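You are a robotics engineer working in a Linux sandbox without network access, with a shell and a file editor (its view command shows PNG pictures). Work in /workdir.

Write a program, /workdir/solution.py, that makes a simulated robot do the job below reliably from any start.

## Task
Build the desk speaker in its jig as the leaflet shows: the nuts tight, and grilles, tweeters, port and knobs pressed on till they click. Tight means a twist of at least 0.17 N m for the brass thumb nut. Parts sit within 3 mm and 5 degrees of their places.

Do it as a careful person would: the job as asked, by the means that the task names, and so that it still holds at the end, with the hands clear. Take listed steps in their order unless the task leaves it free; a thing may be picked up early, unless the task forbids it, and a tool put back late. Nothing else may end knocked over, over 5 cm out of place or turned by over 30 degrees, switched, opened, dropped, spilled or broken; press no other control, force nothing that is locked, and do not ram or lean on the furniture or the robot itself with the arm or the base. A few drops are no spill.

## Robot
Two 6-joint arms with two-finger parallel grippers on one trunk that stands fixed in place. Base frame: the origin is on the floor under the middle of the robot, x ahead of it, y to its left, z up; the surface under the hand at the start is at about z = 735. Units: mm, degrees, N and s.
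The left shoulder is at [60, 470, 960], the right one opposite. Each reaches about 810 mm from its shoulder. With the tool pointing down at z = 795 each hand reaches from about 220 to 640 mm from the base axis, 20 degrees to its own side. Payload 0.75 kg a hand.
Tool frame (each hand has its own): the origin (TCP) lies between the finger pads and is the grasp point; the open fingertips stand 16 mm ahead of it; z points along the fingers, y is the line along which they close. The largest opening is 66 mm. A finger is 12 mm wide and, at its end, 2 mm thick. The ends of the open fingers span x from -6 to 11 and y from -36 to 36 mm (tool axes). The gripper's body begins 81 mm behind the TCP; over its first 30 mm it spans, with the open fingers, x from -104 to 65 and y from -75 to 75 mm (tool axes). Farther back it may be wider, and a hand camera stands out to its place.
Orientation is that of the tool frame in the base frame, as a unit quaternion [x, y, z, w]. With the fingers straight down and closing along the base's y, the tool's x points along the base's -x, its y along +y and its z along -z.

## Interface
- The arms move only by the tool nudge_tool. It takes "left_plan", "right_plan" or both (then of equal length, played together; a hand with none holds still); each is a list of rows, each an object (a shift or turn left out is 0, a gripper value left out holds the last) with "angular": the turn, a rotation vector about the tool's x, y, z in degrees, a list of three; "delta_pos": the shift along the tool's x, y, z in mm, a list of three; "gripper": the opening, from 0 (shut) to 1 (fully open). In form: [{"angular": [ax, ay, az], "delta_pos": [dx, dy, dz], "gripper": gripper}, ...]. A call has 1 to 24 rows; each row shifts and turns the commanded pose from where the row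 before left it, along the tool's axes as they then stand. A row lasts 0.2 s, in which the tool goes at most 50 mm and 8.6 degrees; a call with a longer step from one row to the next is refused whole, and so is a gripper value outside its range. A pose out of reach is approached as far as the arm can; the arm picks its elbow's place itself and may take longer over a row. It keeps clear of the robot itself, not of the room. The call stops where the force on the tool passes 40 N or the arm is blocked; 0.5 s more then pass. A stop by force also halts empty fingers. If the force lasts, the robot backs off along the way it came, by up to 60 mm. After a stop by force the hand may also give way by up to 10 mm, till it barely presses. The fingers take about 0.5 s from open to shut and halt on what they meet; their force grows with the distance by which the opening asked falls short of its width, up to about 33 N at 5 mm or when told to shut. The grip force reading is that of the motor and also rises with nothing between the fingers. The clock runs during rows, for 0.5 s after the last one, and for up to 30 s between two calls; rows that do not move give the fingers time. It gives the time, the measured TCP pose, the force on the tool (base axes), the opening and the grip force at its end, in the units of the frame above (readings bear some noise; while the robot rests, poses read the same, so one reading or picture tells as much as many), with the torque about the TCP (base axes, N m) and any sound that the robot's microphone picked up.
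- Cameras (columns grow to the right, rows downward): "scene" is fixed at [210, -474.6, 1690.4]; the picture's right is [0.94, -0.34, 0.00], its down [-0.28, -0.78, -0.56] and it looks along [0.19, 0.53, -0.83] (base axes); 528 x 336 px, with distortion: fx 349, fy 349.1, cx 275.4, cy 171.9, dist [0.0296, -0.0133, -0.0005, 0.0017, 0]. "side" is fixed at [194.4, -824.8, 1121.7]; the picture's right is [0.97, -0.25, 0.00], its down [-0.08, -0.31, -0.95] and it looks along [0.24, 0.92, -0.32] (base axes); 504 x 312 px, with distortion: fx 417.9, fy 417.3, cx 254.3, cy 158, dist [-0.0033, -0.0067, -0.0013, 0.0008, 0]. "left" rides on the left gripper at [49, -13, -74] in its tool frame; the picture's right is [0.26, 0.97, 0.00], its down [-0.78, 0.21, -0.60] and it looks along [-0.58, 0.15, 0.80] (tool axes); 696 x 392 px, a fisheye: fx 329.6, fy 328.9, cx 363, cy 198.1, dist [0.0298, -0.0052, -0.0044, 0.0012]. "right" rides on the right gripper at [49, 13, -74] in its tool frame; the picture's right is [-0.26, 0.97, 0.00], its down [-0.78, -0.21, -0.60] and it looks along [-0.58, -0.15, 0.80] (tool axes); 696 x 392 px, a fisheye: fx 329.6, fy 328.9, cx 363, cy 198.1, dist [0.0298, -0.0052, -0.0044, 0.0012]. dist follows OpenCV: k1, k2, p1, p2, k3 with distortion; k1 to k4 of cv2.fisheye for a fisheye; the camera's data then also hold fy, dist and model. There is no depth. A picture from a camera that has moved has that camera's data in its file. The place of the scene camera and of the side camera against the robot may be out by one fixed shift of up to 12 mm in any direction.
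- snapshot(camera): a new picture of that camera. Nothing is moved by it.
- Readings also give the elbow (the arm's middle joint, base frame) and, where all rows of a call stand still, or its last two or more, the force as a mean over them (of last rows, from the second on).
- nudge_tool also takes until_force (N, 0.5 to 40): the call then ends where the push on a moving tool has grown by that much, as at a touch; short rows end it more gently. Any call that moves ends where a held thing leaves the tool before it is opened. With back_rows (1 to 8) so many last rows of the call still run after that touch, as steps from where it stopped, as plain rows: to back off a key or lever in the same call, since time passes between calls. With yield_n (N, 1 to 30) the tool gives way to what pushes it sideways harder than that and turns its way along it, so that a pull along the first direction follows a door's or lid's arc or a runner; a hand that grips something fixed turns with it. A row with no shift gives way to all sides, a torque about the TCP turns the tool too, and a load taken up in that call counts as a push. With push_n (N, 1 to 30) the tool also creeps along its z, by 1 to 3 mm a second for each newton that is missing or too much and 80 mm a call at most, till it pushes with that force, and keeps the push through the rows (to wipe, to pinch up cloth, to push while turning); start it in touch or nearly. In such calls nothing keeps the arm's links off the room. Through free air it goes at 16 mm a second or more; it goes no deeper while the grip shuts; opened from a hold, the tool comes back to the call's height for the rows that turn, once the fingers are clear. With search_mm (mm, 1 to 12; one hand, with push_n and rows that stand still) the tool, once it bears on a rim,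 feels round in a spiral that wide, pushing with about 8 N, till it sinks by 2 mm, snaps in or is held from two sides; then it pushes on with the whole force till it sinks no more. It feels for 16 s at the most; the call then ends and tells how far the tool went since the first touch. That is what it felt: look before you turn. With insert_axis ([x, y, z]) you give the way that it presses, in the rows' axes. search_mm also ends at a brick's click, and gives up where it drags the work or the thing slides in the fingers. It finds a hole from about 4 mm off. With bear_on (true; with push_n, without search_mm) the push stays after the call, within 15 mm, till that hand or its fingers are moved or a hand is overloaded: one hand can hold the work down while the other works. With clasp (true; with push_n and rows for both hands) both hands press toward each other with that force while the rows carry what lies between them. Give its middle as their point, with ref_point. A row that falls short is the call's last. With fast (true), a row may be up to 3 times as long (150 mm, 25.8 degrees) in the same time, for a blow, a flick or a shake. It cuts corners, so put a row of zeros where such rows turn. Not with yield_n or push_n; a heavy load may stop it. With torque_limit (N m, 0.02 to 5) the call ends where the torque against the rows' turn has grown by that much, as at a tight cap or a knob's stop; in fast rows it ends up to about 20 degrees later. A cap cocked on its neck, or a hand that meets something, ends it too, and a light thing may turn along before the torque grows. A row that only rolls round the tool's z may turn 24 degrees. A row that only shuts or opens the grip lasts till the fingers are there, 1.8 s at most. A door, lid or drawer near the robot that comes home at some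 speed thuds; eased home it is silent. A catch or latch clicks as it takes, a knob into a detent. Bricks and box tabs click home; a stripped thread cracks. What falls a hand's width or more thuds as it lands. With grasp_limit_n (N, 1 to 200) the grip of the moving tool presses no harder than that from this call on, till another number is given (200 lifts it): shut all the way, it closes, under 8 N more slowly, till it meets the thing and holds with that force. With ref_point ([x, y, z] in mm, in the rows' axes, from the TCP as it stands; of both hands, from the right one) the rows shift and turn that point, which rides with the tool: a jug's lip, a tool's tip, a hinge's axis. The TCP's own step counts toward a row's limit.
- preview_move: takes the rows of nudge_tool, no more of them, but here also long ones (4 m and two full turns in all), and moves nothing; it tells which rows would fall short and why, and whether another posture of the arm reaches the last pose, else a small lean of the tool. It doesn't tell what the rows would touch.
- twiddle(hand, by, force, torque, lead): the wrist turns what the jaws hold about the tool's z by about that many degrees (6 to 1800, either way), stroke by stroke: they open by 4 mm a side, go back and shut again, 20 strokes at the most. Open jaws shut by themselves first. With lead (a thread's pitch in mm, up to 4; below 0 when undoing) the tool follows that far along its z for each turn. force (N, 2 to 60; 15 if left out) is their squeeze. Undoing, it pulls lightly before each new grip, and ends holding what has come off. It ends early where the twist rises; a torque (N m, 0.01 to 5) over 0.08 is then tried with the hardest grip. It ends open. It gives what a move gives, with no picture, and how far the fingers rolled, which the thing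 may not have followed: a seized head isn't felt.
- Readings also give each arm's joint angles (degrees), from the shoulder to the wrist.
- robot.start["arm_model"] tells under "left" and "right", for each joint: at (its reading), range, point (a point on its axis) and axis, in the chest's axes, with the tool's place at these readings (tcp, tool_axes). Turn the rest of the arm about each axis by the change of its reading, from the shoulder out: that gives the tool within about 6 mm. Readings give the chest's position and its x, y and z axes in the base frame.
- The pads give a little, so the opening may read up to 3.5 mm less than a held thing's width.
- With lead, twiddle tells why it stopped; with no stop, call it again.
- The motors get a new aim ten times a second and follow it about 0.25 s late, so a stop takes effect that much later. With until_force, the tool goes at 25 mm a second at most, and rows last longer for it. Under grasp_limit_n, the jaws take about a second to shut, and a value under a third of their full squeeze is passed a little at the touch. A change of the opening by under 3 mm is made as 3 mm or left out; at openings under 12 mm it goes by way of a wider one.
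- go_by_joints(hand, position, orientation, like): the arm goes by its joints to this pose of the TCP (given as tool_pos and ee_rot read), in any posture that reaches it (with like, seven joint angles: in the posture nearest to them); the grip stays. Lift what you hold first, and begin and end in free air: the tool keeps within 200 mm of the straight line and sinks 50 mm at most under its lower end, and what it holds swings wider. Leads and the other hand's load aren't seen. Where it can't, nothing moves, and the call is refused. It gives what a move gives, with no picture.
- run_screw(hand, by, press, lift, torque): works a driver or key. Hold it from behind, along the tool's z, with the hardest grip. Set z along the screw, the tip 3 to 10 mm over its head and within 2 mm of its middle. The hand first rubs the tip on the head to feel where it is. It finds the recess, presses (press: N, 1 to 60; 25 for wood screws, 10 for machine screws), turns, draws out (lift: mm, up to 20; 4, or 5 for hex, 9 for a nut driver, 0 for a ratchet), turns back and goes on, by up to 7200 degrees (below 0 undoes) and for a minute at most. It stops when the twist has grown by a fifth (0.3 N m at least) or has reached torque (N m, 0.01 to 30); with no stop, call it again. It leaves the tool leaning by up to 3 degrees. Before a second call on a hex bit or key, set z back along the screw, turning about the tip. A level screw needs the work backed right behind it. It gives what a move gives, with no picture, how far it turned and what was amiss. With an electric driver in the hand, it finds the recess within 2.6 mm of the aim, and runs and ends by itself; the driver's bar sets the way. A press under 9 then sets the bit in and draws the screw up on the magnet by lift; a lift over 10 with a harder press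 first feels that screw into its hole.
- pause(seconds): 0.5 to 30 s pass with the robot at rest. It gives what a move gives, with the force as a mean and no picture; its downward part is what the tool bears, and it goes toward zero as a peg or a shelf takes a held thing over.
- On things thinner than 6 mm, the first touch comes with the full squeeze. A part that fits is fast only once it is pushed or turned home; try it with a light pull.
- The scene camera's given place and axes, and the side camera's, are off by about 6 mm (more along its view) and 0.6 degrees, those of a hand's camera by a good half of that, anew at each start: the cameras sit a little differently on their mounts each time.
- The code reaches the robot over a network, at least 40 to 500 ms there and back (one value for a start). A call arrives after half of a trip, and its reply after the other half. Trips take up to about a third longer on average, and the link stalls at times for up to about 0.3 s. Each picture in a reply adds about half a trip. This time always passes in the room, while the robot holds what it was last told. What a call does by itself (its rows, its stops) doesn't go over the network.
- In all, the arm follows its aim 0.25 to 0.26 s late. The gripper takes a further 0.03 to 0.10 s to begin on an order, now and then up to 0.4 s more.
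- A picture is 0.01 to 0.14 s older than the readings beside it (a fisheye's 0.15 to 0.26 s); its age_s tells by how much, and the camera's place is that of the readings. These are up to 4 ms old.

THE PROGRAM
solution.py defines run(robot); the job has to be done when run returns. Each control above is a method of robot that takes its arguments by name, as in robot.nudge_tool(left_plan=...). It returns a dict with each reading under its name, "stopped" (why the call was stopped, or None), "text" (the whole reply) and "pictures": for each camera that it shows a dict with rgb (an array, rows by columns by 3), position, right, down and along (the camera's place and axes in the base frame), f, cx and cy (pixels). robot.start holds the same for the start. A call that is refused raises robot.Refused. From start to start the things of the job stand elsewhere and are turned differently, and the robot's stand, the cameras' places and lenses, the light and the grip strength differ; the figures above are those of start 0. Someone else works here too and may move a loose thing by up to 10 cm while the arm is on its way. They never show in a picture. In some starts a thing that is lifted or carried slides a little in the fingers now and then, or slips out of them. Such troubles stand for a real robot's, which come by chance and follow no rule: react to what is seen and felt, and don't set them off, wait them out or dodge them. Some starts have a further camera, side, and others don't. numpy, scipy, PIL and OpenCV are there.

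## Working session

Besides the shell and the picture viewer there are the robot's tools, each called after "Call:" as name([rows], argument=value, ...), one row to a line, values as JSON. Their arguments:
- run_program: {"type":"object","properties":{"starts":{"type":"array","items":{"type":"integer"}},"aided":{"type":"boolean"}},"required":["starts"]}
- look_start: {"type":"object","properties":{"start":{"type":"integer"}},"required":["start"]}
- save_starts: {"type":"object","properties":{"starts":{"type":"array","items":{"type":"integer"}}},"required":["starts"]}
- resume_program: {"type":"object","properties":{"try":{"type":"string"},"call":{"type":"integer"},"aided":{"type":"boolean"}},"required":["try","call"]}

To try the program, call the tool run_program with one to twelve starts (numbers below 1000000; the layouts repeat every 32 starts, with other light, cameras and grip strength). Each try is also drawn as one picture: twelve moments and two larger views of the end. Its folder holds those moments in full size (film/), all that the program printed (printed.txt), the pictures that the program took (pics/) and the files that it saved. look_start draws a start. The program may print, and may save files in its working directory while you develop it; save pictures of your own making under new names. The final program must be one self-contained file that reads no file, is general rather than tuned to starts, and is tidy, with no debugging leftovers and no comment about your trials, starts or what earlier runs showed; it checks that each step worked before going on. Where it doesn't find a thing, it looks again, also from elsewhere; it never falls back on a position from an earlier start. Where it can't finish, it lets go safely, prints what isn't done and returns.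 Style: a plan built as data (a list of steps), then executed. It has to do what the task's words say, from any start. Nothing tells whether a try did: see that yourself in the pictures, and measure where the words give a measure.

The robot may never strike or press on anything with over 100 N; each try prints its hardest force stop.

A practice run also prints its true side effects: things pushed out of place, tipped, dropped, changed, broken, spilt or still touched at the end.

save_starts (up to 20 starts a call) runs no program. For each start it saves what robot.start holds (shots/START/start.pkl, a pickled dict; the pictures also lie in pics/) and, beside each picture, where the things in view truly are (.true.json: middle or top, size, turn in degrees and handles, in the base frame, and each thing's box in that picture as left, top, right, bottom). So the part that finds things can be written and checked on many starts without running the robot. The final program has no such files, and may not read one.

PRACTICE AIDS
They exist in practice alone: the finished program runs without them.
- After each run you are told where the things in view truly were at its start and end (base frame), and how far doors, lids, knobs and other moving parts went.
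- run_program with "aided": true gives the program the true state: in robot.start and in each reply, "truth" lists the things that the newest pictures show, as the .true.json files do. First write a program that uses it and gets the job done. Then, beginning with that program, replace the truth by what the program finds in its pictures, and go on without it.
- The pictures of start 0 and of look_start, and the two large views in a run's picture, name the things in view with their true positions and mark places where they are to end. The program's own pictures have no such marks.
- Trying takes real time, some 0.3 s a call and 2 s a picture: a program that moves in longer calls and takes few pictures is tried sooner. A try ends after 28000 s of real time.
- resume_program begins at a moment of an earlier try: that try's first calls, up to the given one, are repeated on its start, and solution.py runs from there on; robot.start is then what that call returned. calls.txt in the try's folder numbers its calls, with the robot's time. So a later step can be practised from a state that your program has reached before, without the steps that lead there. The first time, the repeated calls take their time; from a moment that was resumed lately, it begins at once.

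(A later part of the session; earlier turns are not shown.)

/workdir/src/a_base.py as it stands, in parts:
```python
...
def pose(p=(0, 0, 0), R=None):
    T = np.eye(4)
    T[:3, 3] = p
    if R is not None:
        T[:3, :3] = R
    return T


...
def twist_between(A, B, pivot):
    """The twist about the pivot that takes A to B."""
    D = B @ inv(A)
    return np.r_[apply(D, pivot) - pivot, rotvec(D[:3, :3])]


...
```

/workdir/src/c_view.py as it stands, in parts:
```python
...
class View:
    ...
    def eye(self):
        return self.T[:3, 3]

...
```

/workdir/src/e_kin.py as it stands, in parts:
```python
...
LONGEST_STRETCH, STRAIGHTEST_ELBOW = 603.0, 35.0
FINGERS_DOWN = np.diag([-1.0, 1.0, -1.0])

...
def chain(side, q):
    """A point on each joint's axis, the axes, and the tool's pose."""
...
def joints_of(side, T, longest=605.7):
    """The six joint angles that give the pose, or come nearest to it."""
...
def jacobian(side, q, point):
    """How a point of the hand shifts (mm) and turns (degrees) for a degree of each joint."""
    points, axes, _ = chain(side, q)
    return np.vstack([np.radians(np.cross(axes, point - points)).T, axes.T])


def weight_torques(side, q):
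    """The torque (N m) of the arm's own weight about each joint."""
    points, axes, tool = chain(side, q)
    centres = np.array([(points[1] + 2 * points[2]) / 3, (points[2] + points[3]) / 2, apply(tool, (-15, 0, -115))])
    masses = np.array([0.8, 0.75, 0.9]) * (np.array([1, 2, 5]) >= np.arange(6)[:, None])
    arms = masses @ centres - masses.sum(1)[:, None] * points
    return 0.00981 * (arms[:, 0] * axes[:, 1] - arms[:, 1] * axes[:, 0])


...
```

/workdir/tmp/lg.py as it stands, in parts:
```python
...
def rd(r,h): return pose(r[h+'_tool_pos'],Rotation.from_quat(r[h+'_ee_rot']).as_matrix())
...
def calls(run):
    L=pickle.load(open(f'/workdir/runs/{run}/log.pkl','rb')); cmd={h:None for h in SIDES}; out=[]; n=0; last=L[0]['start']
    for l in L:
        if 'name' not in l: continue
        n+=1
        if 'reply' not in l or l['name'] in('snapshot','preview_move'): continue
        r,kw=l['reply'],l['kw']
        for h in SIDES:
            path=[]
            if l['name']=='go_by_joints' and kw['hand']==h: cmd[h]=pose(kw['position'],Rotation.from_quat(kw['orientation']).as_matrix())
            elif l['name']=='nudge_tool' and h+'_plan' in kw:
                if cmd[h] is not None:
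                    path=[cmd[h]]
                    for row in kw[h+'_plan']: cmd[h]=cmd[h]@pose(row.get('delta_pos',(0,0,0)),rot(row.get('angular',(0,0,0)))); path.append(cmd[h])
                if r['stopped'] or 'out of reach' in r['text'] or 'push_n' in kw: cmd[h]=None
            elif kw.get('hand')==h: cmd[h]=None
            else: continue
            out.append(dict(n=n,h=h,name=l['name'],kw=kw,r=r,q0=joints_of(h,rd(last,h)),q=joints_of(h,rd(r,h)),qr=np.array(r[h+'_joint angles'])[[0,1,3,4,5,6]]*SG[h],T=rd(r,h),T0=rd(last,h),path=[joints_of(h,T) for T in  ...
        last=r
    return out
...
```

```bash
cd /workdir; python3 - <<'E'
p='/workdir/src/e_kin.py'; s=open(p).read()
s=s.replace('''def weight_torques(''','''def blended_joints(side, angles, T):
    """The joint angles that best agree with their own coarse readings and with the tool's read pose."""
    q = np.array(angles, float)[[0, 1, 3, 4, 5, 6]] * JOINT_SIGNS[side]
    tool = chain(side, q)[2]
    weights = 1 / np.array([0.06, 0.06, 0.06, 0.06, 0.06, 0.06])
    J = jacobian(side, q, tool[:3, 3]) * weights[:, None]
    return q + np.linalg.solve(J.T @ J + np.eye(6) / 0.035 ** 2, J.T @ (twist_between(tool, T, tool[:3, 3]) * weights))


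def weight_torques(''').replace('''FINGERS_DOWN = np''','''JOINT_SIGNS = {"left": np.array([-1, 1, 1, -1, 1, -1]), "right": np.ones(6)}
FINGERS_DOWN = np''')
open(p,'w').write(s)
p='/workdir/tmp/lg.py'; s=open(p).read()
s=s.replace("q0=joints_of(h,rd(last,h)),q=joints_of(h,rd(r,h))","q0=blended_joints(h,last[h+'_joint angles'],rd(last,h)),q=blended_joints(h,r[h+'_joint angles'],rd(r,h))")
open(p,'w').write(s)
E
cd tmp; python3 lg.py 008_start0 39 56; python3 lg.py 008_start0 107 114; python3 lg.py 008_start23 240 250
```

```text
 40  3 dcmd  0.00 -0.00  0.00  0.32 -0.93 -0.48 | dq  0.04  0.26 -0.45 -0.01 -0.39 -0.10 | lag-mid  0.15  0.91 -0.51  0.21 -0.07 -0.29 | dp  2.50 -1.30 -0.50
 41  3 dcmd  0.10  1.34 -2.40 -0.55  2.55  0.02 | dq  0.07  0.97 -1.56 -0.35  1.68 -0.18 | lag-mid  0.17  1.29 -1.36  0.01  0.80 -0.09 | dp -1.40  0.40 -1.40
 42  3 dcmd -0.00 -0.00  0.00  0.37 -0.98  0.35 | dq -0.02  0.63 -1.29  0.47  0.16  0.00 | lag-mid  0.20  0.67 -0.07 -0.08 -0.35  0.25 | dp  3.60 -0.80  0.10
 43  3 dcmd  0.04 -1.93  0.81 -0.37  0.98  0.11 | dq  0.16 -0.26  0.78 -0.52  0.58  0.10 | lag-mid  0.07 -1.00 -0.03  0.06  0.06  0.26 | dp -3.90  2.40 -1.00
 44  3 dcmd -0.34 -0.02 -0.72  0.30 -0.34  0.00 | dq -0.19 -0.07 -0.27  0.22 -0.34  0.18 | lag-mid -0.07 -0.95 -0.48  0.15  0.06  0.07 | dp  1.30 -2.30  1.90
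 45  3 dcmd  0.00  0.00  0.00  0.20  0.12 -0.46 | dq -0.00  0.01 -0.78  0.18  0.42 -0.11 | lag-mid -0.07 -0.96  0.31  0.16 -0.24 -0.28 | dp  1.80 -0.50  3.90
 46  8 dcmd  0.00  2.53  1.32 -0.00 -1.87  0.02 | dq  0.11  0.22  0.90  0.30 -2.03 -0.01 | lag-mid -0.18  1.36  0.73 -0.14 -0.08 -0.25 | dp  3.60  0.20 -7.10
 47  4 dcmd  0.04 -2.93 -1.19  0.22  0.72  0.06 | dq -0.09 -0.50 -0.28  0.00  0.53 -0.10 | lag-mid -0.05 -1.07 -0.18  0.07  0.10 -0.09 | dp -0.10 -1.00  6.50
 48  5 dcmd  0.31  2.74 -0.42 -0.71  1.47  0.35 | dq  0.10  0.60 -0.07 -0.59  1.23  0.19 | lag-mid  0.16  1.06 -0.53 -0.04  0.34  0.08 | dp -5.00  2.10 -5.30
 49  3 dcmd  0.00  0.00  0.00  0.31 -0.57  0.05 | dq  0.01  0.15 -0.14  0.21  0.04 -0.00 | lag-mid  0.15  0.92 -0.39  0.06 -0.27  0.13 | dp  0.50  0.60 -0.80
 50  3 dcmd  0.00 -0.00  0.00 -0.30 -0.08  0.06 | dq -0.01  0.18 -0.26 -0.08 -0.16  0.26 | lag-mid  0.16  0.74 -0.13 -0.15 -0.19 -0.06 | dp  0.90 -1.00 -0.50
 51  3 dcmd -0.00 -0.00  0.00  0.31  0.62 -0.41 | dq  0.02  0.00  0.01 -0.12  0.01 -0.25 | lag-mid  0.13  0.74 -0.14  0.27  0.42 -0.22 | dp -0.20 -0.10 -0.10
 52  3 dcmd  0.00  0.00  0.00  0.11  0.24  0.31 | dq -0.01  0.04  0.10  0.14  0.34  0.13 | lag-mid  0.14  0.70 -0.25  0.24  0.32 -0.04 | dp -1.20  1.30 -0.80
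 53  3 dcmd  0.02 -2.00 -0.17 -0.43  0.08 -0.30 | dq -0.00 -0.01 -0.51 -0.14  0.58 -0.20 | lag-mid  0.16 -1.29  0.10 -0.05 -0.18 -0.14 | dp -0.20 -0.50  2.80
 54  3 dcmd  0.00  0.00 -0.00  0.27 -0.50  0.00 | dq  0.02 -0.14 -0.40  0.01 -0.42  0.06 | lag-mid  0.15 -1.16  0.50  0.22 -0.26 -0.20 | dp  3.00 -1.80  3.20
 55  7 dcmd  0.00  2.76  0.67 -0.00 -1.52  0.02 | dq  0.17 -0.00  1.01  0.20 -2.19 -0.28 | lag-mid -0.03  1.61  0.16  0.02  0.42  0.10 | dp  4.20  0.10 -5.50
 56  4 dcmd  0.18 -3.03 -1.00  0.10  0.56 -0.29 | dq -0.05 -0.33 -0.37  0.19  0.95  0.09 | lag-mid  0.20 -1.09 -0.47 -0.07  0.03 -0.28 | dp -0.80  0.70  5.30
band  0.15  1.00  0.36  0.15  0.17  0.14 q [-34.13  57.2   39.92  -1.61  85.92  27.08]
108  3 dcmd  0.11 -0.05  0.90 -0.24 -0.76  0.32 | dq  0.09  0.15  0.75 -0.16 -0.70  0.10 | lag-mid  0.29  0.60  0.55 -0.26 -0.29  0.23 | dp -0.40  0.80 -5.30
109  3 dcmd  0.16 -1.94  0.22 -0.17 -0.12  0.11 | dq  0.22 -0.43  0.93 -0.40 -0.66  0.40 | lag-mid  0.22 -0.91 -0.17 -0.03  0.25 -0.06 | dp -0.20  1.20 -0.60
110  3 dcmd -0.46  1.94 -0.94  0.47  0.46 -0.39 | dq -0.15  0.11 -0.61  0.30  0.74 -0.20 | lag-mid -0.08  0.92 -0.50  0.14 -0.03 -0.25 | dp -0.40 -0.20  2.00
111  3 dcmd -0.00 -0.00  0.00  0.11 -0.47 -0.19 | dq -0.02  0.25 -0.52  0.05 -0.08 -0.04 | lag-mid -0.07  0.67  0.02  0.20 -0.41 -0.41 | dp  1.50 -1.40  0.20
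112  3 dcmd -0.00 -0.00  0.00  0.12  0.84 -0.09 | dq -0.00 -0.01  0.15  0.22  0.04 -0.08 | lag-mid -0.06  0.68 -0.13  0.10  0.39 -0.41 | dp -0.10  1.10 -0.70
113  3 dcmd  0.00  0.00 -0.00 -0.30 -0.00 -0.07 | dq  0.00  0.04 -0.11 -0.12  0.69  0.00 | lag-mid -0.07  0.64 -0.02 -0.08 -0.30 -0.48 | dp -1.70  1.00  0.30
114  6 dcmd -0.00  0.34  1.06 -0.00 -0.93  0.00 | dq -0.01 -0.02  1.41  0.01 -1.48 -0.51 | lag-mid -0.06  1.00 -0.37 -0.09  0.26  0.04 | dp -0.60  0.50 -7.10
band  0.15  0.97  0.36  0.15  0.17  0.14 q [-42.42  49.51  49.31  -1.11  83.71 -41.63]
241  8 dcmd  0.05  4.95  2.09  0.15 -6.70 -0.18 | dq -0.10  5.33  0.88 -0.02 -6.18 -0.32 | lag-mid -0.09  0.34  1.40  0.16 -0.73 -0.02 | dp -0.60 -2.60 -57.10
242  3 dcmd  0.00  0.00  0.00  0.16  1.36  0.24 | dq -0.02  0.02  0.68  0.42  0.46  0.23 | lag-mid -0.07  0.31  0.71 -0.10  0.17 -0.01 | dp -0.80  5.30 -3.60
243  4 dcmd  0.30 -1.98  0.24 -0.46 -1.36 -0.24 | dq  0.08 -0.12 -0.00 -0.50 -0.13 -0.02 | lag-mid  0.15 -1.54  0.96 -0.06 -1.07 -0.23 | dp -0.50 -1.10  1.10
244  4 dcmd  0.00 -0.40  0.16  0.30 -0.40 -0.06 | dq  0.05 -0.84  0.12  0.03 -0.96 -0.11 | lag-mid  0.10 -1.10  1.00  0.21 -0.50 -0.19 | dp  2.50 -4.90  8.00
245  3 dcmd -0.02  2.38 -0.00 -0.30  0.74  0.34 | dq -0.01  0.44  0.11  0.06  0.40 -0.01 | lag-mid  0.09  0.84  0.89 -0.15 -0.16  0.17 | dp -1.10  3.20 -5.00
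246  3 dcmd  0.00  0.00  0.00 -0.10 -0.23  0.15 | dq -0.00  0.16  0.01 -0.01  0.02 -0.00 | lag-mid  0.09  0.69  0.88 -0.24 -0.40  0.32 | dp -0.30  0.60 -1.60
247  3 dcmd -0.28 -1.98 -0.00  0.40 -0.25  0.07 | dq  0.00 -0.10  0.37  0.01 -0.43  0.49 | lag-mid -0.20 -1.19  0.51  0.15 -0.23 -0.10 | dp  0.00  0.10 -0.80
248  4 dcmd  0.00  3.06  0.03 -0.00 -0.91  0.00 | dq  0.01  1.31 -0.47  0.04 -0.39 -0.06 | lag-mid -0.21  0.56  1.01  0.11 -0.75 -0.03 | dp  0.00  0.70 -10.70
249  1 dcmd  0.00  0.00  0.00  0.00  0.00  0.00 | dq -0.03  0.02  0.02  0.06 -0.09  0.08 | lag-mid -0.18  0.53  0.99  0.05 -0.66 -0.11 | dp -0.10 -0.20 -0.30
250  4 dcmd  0.03 -3.98 -1.59  0.11  3.46  0.21 | dq -0.07 -1.90 -1.22  0.12  3.18  0.21 | lag-mid -0.07 -1.55  0.63  0.03 -0.38 -0.11 | dp  0.60 -1.60 24.80
band  0.15  0.99  0.36  0.15  0.17  0.14 q [-68.38  56.42  51.98   3.7   70.07  22.29]
```

```bash
cd /workdir; ls; ls src tmp runs; wc -l src/*
```

```text
pics
runs
shots
solution.py
src
start0
tmp
runs:
003_start0
004_start0
005_start0
005_start16
005_start5
006_start0
006_start16
006_start5
007_start0
007_start16
007_start2
007_start23
007_start5
007_start9
008_start0
008_start16
008_start2
008_start23
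008_start5
008_start9

src:
a_base.py
b_shape.py
c_view.py
d_models.py
e_kin.py
f_find.py
g_arms.py
h_bench.py
i_plan.py
j_work.py
k_run.py

tmp:
a.png
b.png
build.py
det0.pkl
det2.pkl
dev.py
devtail.py
dims.py
f1.py
f2.py
fing.py
fits.pkl
fr.py
fr2.py
geo.py
j1.py
j2.py
j3.py
j4.py
j5.py
ke.py
kin.py
l2.py
lg.py
m0.png
m1.png
med_left.png
med_right.png
mock.py
mont.py
o1.txt
o2.txt
plot.py
pm.py
pm2.py
pm3.py
pnp0.py
r1.py
r2.py
r3.py
r4.py
r5.py
r6.py
r7.py
rect039.png
rect044.png
s0_left.png
s0_right.png
s0_scene.png
s0_side.png
sv.pkl
t1.py
t2.py
t3.py
t4.py
tr.sh
truths.py
xlib.py
xlib2.py
zoom.py
   95 src/a_base.py
  141 src/b_shape.py
  156 src/c_view.py
  159 src/d_models.py
  159 src/e_kin.py
   90 src/f_find.py
  249 src/g_arms.py
  167 src/h_bench.py
   99 src/i_plan.py
  279 src/j_work.py
   40 src/k_run.py
 1634 total
```

```bash
cd /workdir; cat src/a_base.py src/b_shape.py src/c_view.py
```

```text
import cv2
import numpy as np
from scipy.spatial.transform import Rotation

cv2.setNumThreads(1)

# ---------------------------------------------------------------------------------------------
# Poses: 4 x 4 matrices, millimetres and degrees
# ---------------------------------------------------------------------------------------------

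UP = np.array([0.0, 0.0, 1.0])
TABLE = 735.0


def rot_y(angle):
    c, s = np.cos(np.radians(angle)), np.sin(np.radians(angle))
    return np.array([[c, 0, s], [0, 1, 0], [-s, 0, c]])


def rot_z(angle):
    c, s = np.cos(np.radians(angle)), np.sin(np.radians(angle))
    return np.array([[c, -s, 0], [s, c, 0], [0, 0, 1]])


def rot(vector):
    return cv2.Rodrigues(np.radians(np.asarray(vector, float)))[0]


def rotvec(R):
    return Rotation.from_matrix(R).as_rotvec(degrees=True)


def pose(p=(0, 0, 0), R=None):
    T = np.eye(4)
    T[:3, 3] = p
    if R is not None:
        T[:3, :3] = R
    return T


def upright(x, y, z, yaw=0.0):
    return pose((x, y, z), rot_z(yaw))


def inv(T):
    return pose(-T[:3, :3].T @ T[:3, 3], T[:3, :3].T)


def apply(T, points):
    return np.asarray(points, float) @ T[:3, :3].T + T[:3, 3]


def shifted(T, by):
    return pose(T[:3, 3] + by, T[:3, :3])


def lifted(T, height):
    return shifted(T, height * UP)


def turned(T, R, pivot):
    return pose(pivot + R @ (T[:3, 3] - pivot), R @ T[:3, :3])


def twisted(T, twist, pivot):
    """T turned by twist[3:] about the pivot, then shifted by twist[:3]."""
    return shifted(turned(T, rot(twist[3:]), pivot), twist[:3])


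def twist_between(A, B, pivot):
    """The twist about the pivot that takes A to B."""
    D = B @ inv(A)
    return np.r_[apply(D, pivot) - pivot, rotvec(D[:3, :3])]


def yaw_of(T):
    return np.degrees(np.arctan2(T[1, 0] - T[0, 1], T[0, 0] + T[1, 1]))


def tilt_of(T):
    return np.degrees(np.arccos(np.clip(T[2, 2], -1, 1)))


def wrap(angle, period=360.0):
    return (angle + period / 2) % period - period / 2


def unit(v):
    return v / np.maximum(np.linalg.norm(v, axis=-1, keepdims=True), 1e-12)


def distance(A, B):
    """The level distance between two poses."""
    return float(np.linalg.norm(A[:2, 3] - B[:2, 3]))


# ---------------------------------------------------------------------------------------------
# Shapes: coloured boxes and upright cylinders
# ---------------------------------------------------------------------------------------------

SIDE_SHADE = 0.55


def box(x, y, z, colour, edges=True):
    return "box", np.array([sorted(x), sorted(y), sorted(z)], float).T.ravel(), colour, edges


def cylinder(x, y, z, diameter, colour, edges=True):
    return "cylinder", np.array([x, y, z[0], diameter / 2, 0, z[1]], float), colour, edges


def spot(x, y, z, diameter, colour):
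    """A hole or a round patch in a top face."""
    return cylinder(x, y, (z, z + 0.02), diameter, colour)


def span(middle, size):
    return middle - size / 2, middle + size / 2


class Shape:
    """A rigid thing made of solids, with points spread along its edges."""

    def __init__(self, solids, spacing=3.0):
        solids = sorted(solids, key=lambda solid: solid[0])
        self.solids = solids
        self.boxes = np.array([s[1] for s in solids if s[0] == "box"]).reshape(-1, 6)
        self.cylinders = np.array([s[1] for s in solids if s[0] == "cylinder"]).reshape(-1, 6)
        self.colours = np.array([s[2] for s in solids], float)
        self.spacing = spacing
        rows = [np.c_[points, tangents, np.full(len(points), i)]
                for i, (kind, size, _, edges) in enumerate(solids) if edges
                for points, tangents in (self._box_edges if kind == "box" else self._rims)(size)]
        self.rigid_edges = np.vstack(rows + [np.zeros((0, 7))])
        ends = np.vstack([self.boxes[:, :3], self.boxes[:, 3:]] + [
            [[x - r, y - r, z0], [x + r, y + r, z1]] for x, y, z0, r, _, z1 in self.cylinders])
        self.low, self.high = ends.min(0), ends.max(0)

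    def _spread(self, start, end):
        count = max(1, int(np.linalg.norm(end - start) / self.spacing))
        along = (np.arange(count) + 0.5)[:, None] / count
        return start + along * (end - start), np.tile(unit(end - start), (count, 1))

    def _box_edges(self, size):
        for axis in range(3):
            for a in (0, 3):
                for b in (0, 3):
                    i, j = (axis + 1) % 3, (axis + 2) % 3
                    start = size[:3].copy()
                    start[i], start[j] = size[i + a], size[j + b]
                    end = start.copy()
                    end[axis] = size[axis + 3]
                    if end[axis] - start[axis] > 1.0:
                        yield self._spread(start, end)

    def _rims(self, size):
        x, y, z0, radius, _, z1 = size
        angle = np.linspace(0, 2 * np.pi, max(10, int(2 * np.pi * radius / self.spacing)), False)
        c, s = np.cos(angle), np.sin(angle)
        for z in (z1, z0) if z1 - z0 > 0.5 else (z1,):
            yield np.c_[x + radius * c, y + radius * s, z + 0 * c], np.c_[-s, c, 0 * c]

    def edges(self, eye):
        """Rows of point, tangent and solid, with the cylinders' outlines as seen from the eye."""
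        rows = [self.rigid_edges]
        for i, (x, y, z0, radius, _, z1) in enumerate(self.cylinders, len(self.boxes)):
            away = np.hypot(eye[0] - x, eye[1] - y)
            if self.solids[i][3] and z1 - z0 > 2 and away > radius * 1.2:
                for side in (-1, 1):
                    a = np.arctan2(eye[1] - y, eye[0] - x) + side * np.arccos(radius / away)
                    foot = np.array([x + radius * np.cos(a), y + radius * np.sin(a), z0])
                    points, tangents = self._spread(foot, foot + (z1 - z0) * UP)
                    rows.append(np.c_[points, tangents, np.full(len(points), i)])
        return np.vstack(rows)

    def cast(self, eye, rays):
        """How far each ray goes till it meets the shape, and the colour there."""
        reach = np.full(len(rays), np.inf)
        colour = np.zeros((len(rays), 3))
        inverse = 1 / np.where(np.abs(rays) < 1e-9, 1e-9, rays)
        a, b = (self.low - eye) * inverse, (self.high - eye) * inverse
        near = np.flatnonzero(np.minimum(a, b).max(1) <= np.maximum(a, b).min(1))
        if not len(near):
            return reach, colour
        rays, inverse = rays[near], inverse[near]

        def slab(table, axis):
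            a = np.outer(inverse[:, axis], table[:, axis] - eye[axis])
            b = np.outer(inverse[:, axis], table[:, axis + 3] - eye[axis])
            return np.minimum(a, b), np.maximum(a, b)

        (x0, x1), (y0, y1) = slab(self.boxes, 0), slab(self.boxes, 1)
        offset = self.cylinders[:, :2] - eye[:2]
        flat = np.maximum((rays[:, :2] ** 2).sum(1), 1e-12)[:, None]
        middle = rays[:, :2] @ offset.T / flat
        half = middle ** 2 - ((offset ** 2).sum(1) - self.cylinders[:, 3] ** 2) / flat
        half = np.where(half > 0, np.sqrt(np.abs(half)), -1.0)
        side_in = np.hstack([np.maximum(x0, y0), middle - half])
        side_out = np.hstack([np.minimum(x1, y1), middle + half])
        top_in, top_out = slab(np.vstack([self.boxes, self.cylinders]), 2)
        enter = np.maximum(side_in, top_in)
        enter[(enter > np.minimum(side_out, top_out)) | (enter < 0)] = np.inf
        first = np.arange(len(rays)), enter.argmin(1)
        reach[near] = enter[first]
        shade = np.where(top_in[first] > side_in[first], 1.0, SIDE_SHADE)
        colour[near] = self.colours[first[1]] * shade[:, None]
        return reach, colour

    def seen(self, view, T, others=(), most=500):
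        """The edge points in sight, with the colour step that is expected across each."""
        rows = self.edges(apply(inv(T), view.eye))
        rows = rows[view.shows(view.project(apply(T, rows[:, :3])))]
        if len(rows) > 4 * most:
            rows = rows[np.linspace(0, len(rows) - 1, 4 * most).astype(int)]
        points = apply(T, rows[:, :3])
        pixels, normals = view.normals(points, rows[:, 3:6] @ T[:3, :3].T)
        rays = view.rays(np.vstack([pixels, pixels - 1.3 * normals, pixels + 1.3 * normals]))
        reach, colour, _ = cast_scene([(self, T), *others], view.eye, rays)
        reach, colour = reach.reshape(3, -1), colour.reshape(3, -1, 3)
        step = colour[2] - colour[1]
        contrast = np.linalg.norm(step, axis=1) / (np.linalg.norm(colour[1] + colour[2], axis=1) + 1)
        seen = (reach[0] > np.linalg.norm(points - view.eye, axis=1) - 0.3) & (contrast > 0.06)
        return rows[seen], unit(step[seen])


def cast_scene(things, eye, rays):
    """Casts rays against (shape, pose) pairs and the table: their reach, colour and thing."""
    reach = np.where(rays[:, 2] < 0, (TABLE - 0.5 - eye[2]) / np.minimum(rays[:, 2], -1e-9), 1e5)
    colour = np.tile(np.array(GREY, float), (len(rays), 1))
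    which = np.full(len(rays), -1)
    for i, (shape, T) in enumerate(things):
        far, seen = shape.cast(apply(inv(T), eye), rays @ T[:3, :3])
        nearer = far < reach + (30 if i == 0 else 0) * (which < 0)
        reach[nearer], colour[nearer], which[nearer] = far[nearer], seen[nearer], i
    return reach, colour, which


# ---------------------------------------------------------------------------------------------
# Pictures, and fitting shapes to their edges
# ---------------------------------------------------------------------------------------------

class Fit:
    """A fitted pose: how well it is pinned down, and what share of its edges was found."""

    def __init__(self, T, information=None, share=0.0, count=0):
        self.T, self.information, self.share, self.count = T, information, share, count


class View:
    """One picture of a hand's fisheye camera, with the camera's pose T."""

    def __init__(self, picture, T):
        self.T = T
        self.image = cv2.GaussianBlur(picture["rgb"].astype(np.float32), (0, 0), 0.7)
        self.focal = np.array([picture["f"], picture.get("fy", picture["f"])])
        self.centre = np.array([picture["cx"], picture["cy"]])
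        self.dist = np.asarray(picture["dist"], float)
        self.size = np.array(self.image.shape[1::-1])
        self.free = np.zeros(self.image.shape[:2], np.uint8)
        cv2.circle(self.free, tuple(int(c) for c in self.centre), int(1.08 * self.focal[0]), 1, -1)
        self.free[:3] = self.free[-3:] = self.free[:, :3] = self.free[:, -3:] = 0

    @property
    def eye(self):
        return self.T[:3, 3]

    def _bent(self, angle):
        return angle * np.polyval(np.r_[self.dist[::-1], 1], angle ** 2)

    def project(self, points):
        local = (points - self.eye) @ self.T[:3, :3]
        radius = np.maximum(np.hypot(local[..., 0], local[..., 1]), 1e-9)
        angle = np.arctan2(radius, local[..., 2])
        bent = np.where(angle < 1.4, self._bent(angle), angle + 0.1)
        return self.centre + self.focal * local[..., :2] * (bent / radius)[..., None]

    def rays(self, pixels):
        flat = (np.asarray(pixels, float) - self.centre) / self.focal
        bent = np.maximum(np.linalg.norm(flat, axis=-1), 1e-9)
        angle = bent
        for _ in range(4):
            angle = angle + bent - self._bent(angle)
        local = np.concatenate([flat * (np.sin(angle) / bent)[..., None], np.cos(angle)[..., None]], -1)
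        return local @ self.T[:3, :3].T

    def on_level(self, pixels, z):
        rays = self.rays(pixels)
        return self.eye + rays * ((z - self.eye[2]) / np.minimum(rays[..., 2:], -1e-3))

    def sample(self, pixels, image=None):
        image = self.image if image is None else image
        grid = np.asarray(pixels, np.float32).reshape(len(pixels), -1, 2)
        values = cv2.remap(image, grid, None, cv2.INTER_LINEAR, borderMode=cv2.BORDER_REPLICATE)
        return values.reshape(np.shape(pixels)[:-1] + image.shape[2:])

    def shows(self, pixels):
        u = np.clip(np.rint(pixels), 0, self.size - 1).astype(int)
        return self.free[u[..., 1], u[..., 0]] > 0

    def hide(self, corners, margin=7):
        """Takes a convex piece of the hand out of what the picture is said to show."""
        along = np.linspace(0, 1, 6)[:, None, None, None]
        pixels = self.project((corners[:, None] * along + corners[None] * (1 - along)).reshape(-1, 3))
        hull = cv2.convexHull(np.rint(pixels).astype(np.int32))
        cv2.fillConvexPoly(self.free, hull, 0)
        cv2.polylines(self.free, [hull], True, 0, margin)

    def normals(self, points, tangents):
        pixels = self.project(points)
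        along = unit(self.project(points + 0.1 * tangents) - pixels)
        return pixels, np.c_[-along[:, 1], along[:, 0]]

    def edge_offsets(self, pixels, normals, steps, reach):
        """How far along its normal each edge lies in the picture, and how marked it is."""
        offsets = np.arange(-reach - 1.5, reach + 1.6, 0.5)
        line = pixels[:, None] + offsets[None, :, None] * normals[:, None]
        aside = np.c_[normals[:, 1], -normals[:, 0]][:, None]
        profile = sum(self.sample(line + k * aside) for k in (-1.2, 0, 1.2)) / 3
        change = profile[:, 2:] - profile[:, :-2]
        size = np.linalg.norm(change, axis=2)
        agreement = np.einsum("nkc,nc->nk", change, steps) / (size + 1e-3)
        slope = size * np.clip(0.25 + 1.5 * agreement, 0, 1) * self.shows(line[:, 1:-1])
        middle = slope[:, 1:-1]
        peak = (middle >= slope[:, :-2]) & (middle > slope[:, 2:])
        marked = middle / (np.linalg.norm(profile[:, 2:-2], axis=2) + 60)
        merit = np.minimum(marked, 0.1) * peak * np.exp(-0.8 * (offsets[2:-2] / reach) ** 2)
        i, k = np.arange(len(pixels)), merit.argmax(1)
        a, b, c = slope[i, k], slope[i, k + 1], slope[i, k + 2]
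        fine = np.clip(0.25 * (c - a) / np.maximum(2 * b - a - c, 1e-6), -0.3, 0.3)
        return offsets[2:-2][k] + fine, marked[i, k] * peak[i, k]

    def fit(self, shape, start, leeway, pivot=None, others=(), reaches=(6, 3, 2), prior=None):
        """Moves the shape from its start pose onto the picture's edges.

        leeway: how far the pose may be from the prior, as a twist about the pivot."""
        prior = start if prior is None else prior
        pivot = prior[:3, 3] if pivot is None else pivot
        stiffness = np.diag(1 / np.square(leeway)) if np.ndim(leeway) == 1 else np.linalg.inv(leeway)
        twist = twist_between(prior, start, pivot)
        for reach in reaches:
            T = twisted(prior, twist, pivot)
            rows, steps = shape.seen(self, T, others)
            if len(rows) < 6:
                return Fit(T)
            points = apply(T, rows[:, :3])
            pixels, normals = self.normals(points, rows[:, 3:6] @ T[:3, :3].T)
            offsets, marked = self.edge_offsets(pixels, normals, steps, reach)
            pull = np.stack([((self.project(points + 0.1 * e) - pixels) * normals).sum(1) * 10
                             for e in np.eye(3)], 1)
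            J = np.hstack([pull, np.radians(np.cross(points - pivot - twist[:3], pull))])
            trust = np.clip((marked - 0.012) / 0.04, 0, 1) * min(1.0, 60 / len(rows))
            change = np.zeros(6)
            for scale in np.geomspace(reach, max(0.5, reach / 6), 7):
                weight = trust / (1 + ((offsets - J @ change) / scale) ** 2) ** 2 / max(0.5, reach / 6) ** 2
                information = J.T @ (J * weight[:, None])
                change = np.linalg.solve(information + stiffness, J.T @ (weight * offsets) - stiffness @ twist)
            twist = twist_between(prior, twisted(T, change, pivot + twist[:3]), pivot)
        found = (np.abs(offsets - J @ change) < 1.0) & (marked > 0.02)
        return Fit(twisted(prior, twist, pivot), information, found.mean(), int(found.sum()))

    def best_shifts(self, shape, T, radius, others=(), count=1):
        """The shifts in the picture that lay most of the shape's edges on matching ones."""
        rows, steps = shape.seen(self, T, others, most=300)
        if len(rows) < 6:
            return []
        pick = np.linspace(0, len(rows) - 1, min(len(rows), 250)).astype(int)
        rows, steps = rows[pick], steps[pick]
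        pixels, normals = self.normals(apply(T, rows[:, :3]), rows[:, 3:6] @ T[:3, :3].T)
        soft = cv2.GaussianBlur(self.image, (0, 0), 1.5)
        scale = (self.free / (np.linalg.norm(soft, axis=2) + 60))[..., None].astype(np.float32)
        slopes = np.dstack([np.gradient(soft, axis=1) * scale, np.gradient(soft, axis=0) * scale])
        slopes = np.pad(slopes, ((radius, radius), (radius, radius), (0, 0)))
        total = np.zeros((radius + 1, radius + 1), np.float32)
        for (u, v), normal, step in zip(np.rint(pixels).astype(int), normals, steps):
            patch = slopes[v:v + 2 * radius + 1:2, u:u + 2 * radius + 1:2]
            total += np.clip(patch @ np.outer(normal, step).ravel().astype(np.float32), -0.01, 0.03)
        peaks = np.argwhere(total == cv2.dilate(total, np.ones((5, 5))))
        peaks = peaks[np.argsort(-total[tuple(peaks.T)])[:count]]
        return [(total[v, u] / len(rows) / 0.03, pixels.mean(0), 2.0 * np.array([u, v]) - radius)
                for v, u in peaks]

    def search(self, shape, prior, leeway, pivot, radius, others=(), variants=(), tries=2):
        """Fits a shape that may be far from its prior in the picture."""
        starts = []
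        for T in (prior, *variants):
            for score, middle, shift in self.best_shifts(shape, T, radius, others, tries):
                a, b = self.rays([middle, middle + shift])
                starts.append((score, turned(T, rot(np.degrees(np.cross(a, b))), self.eye)))
        starts.sort(key=lambda start: -start[0])
        fits = [self.fit(shape, T, leeway, pivot, others, (12, 8, 5, 3, 2), prior) for _, T in starts[:tries]]
        return max(fits, key=lambda fit: fit.share, default=Fit(prior))
```

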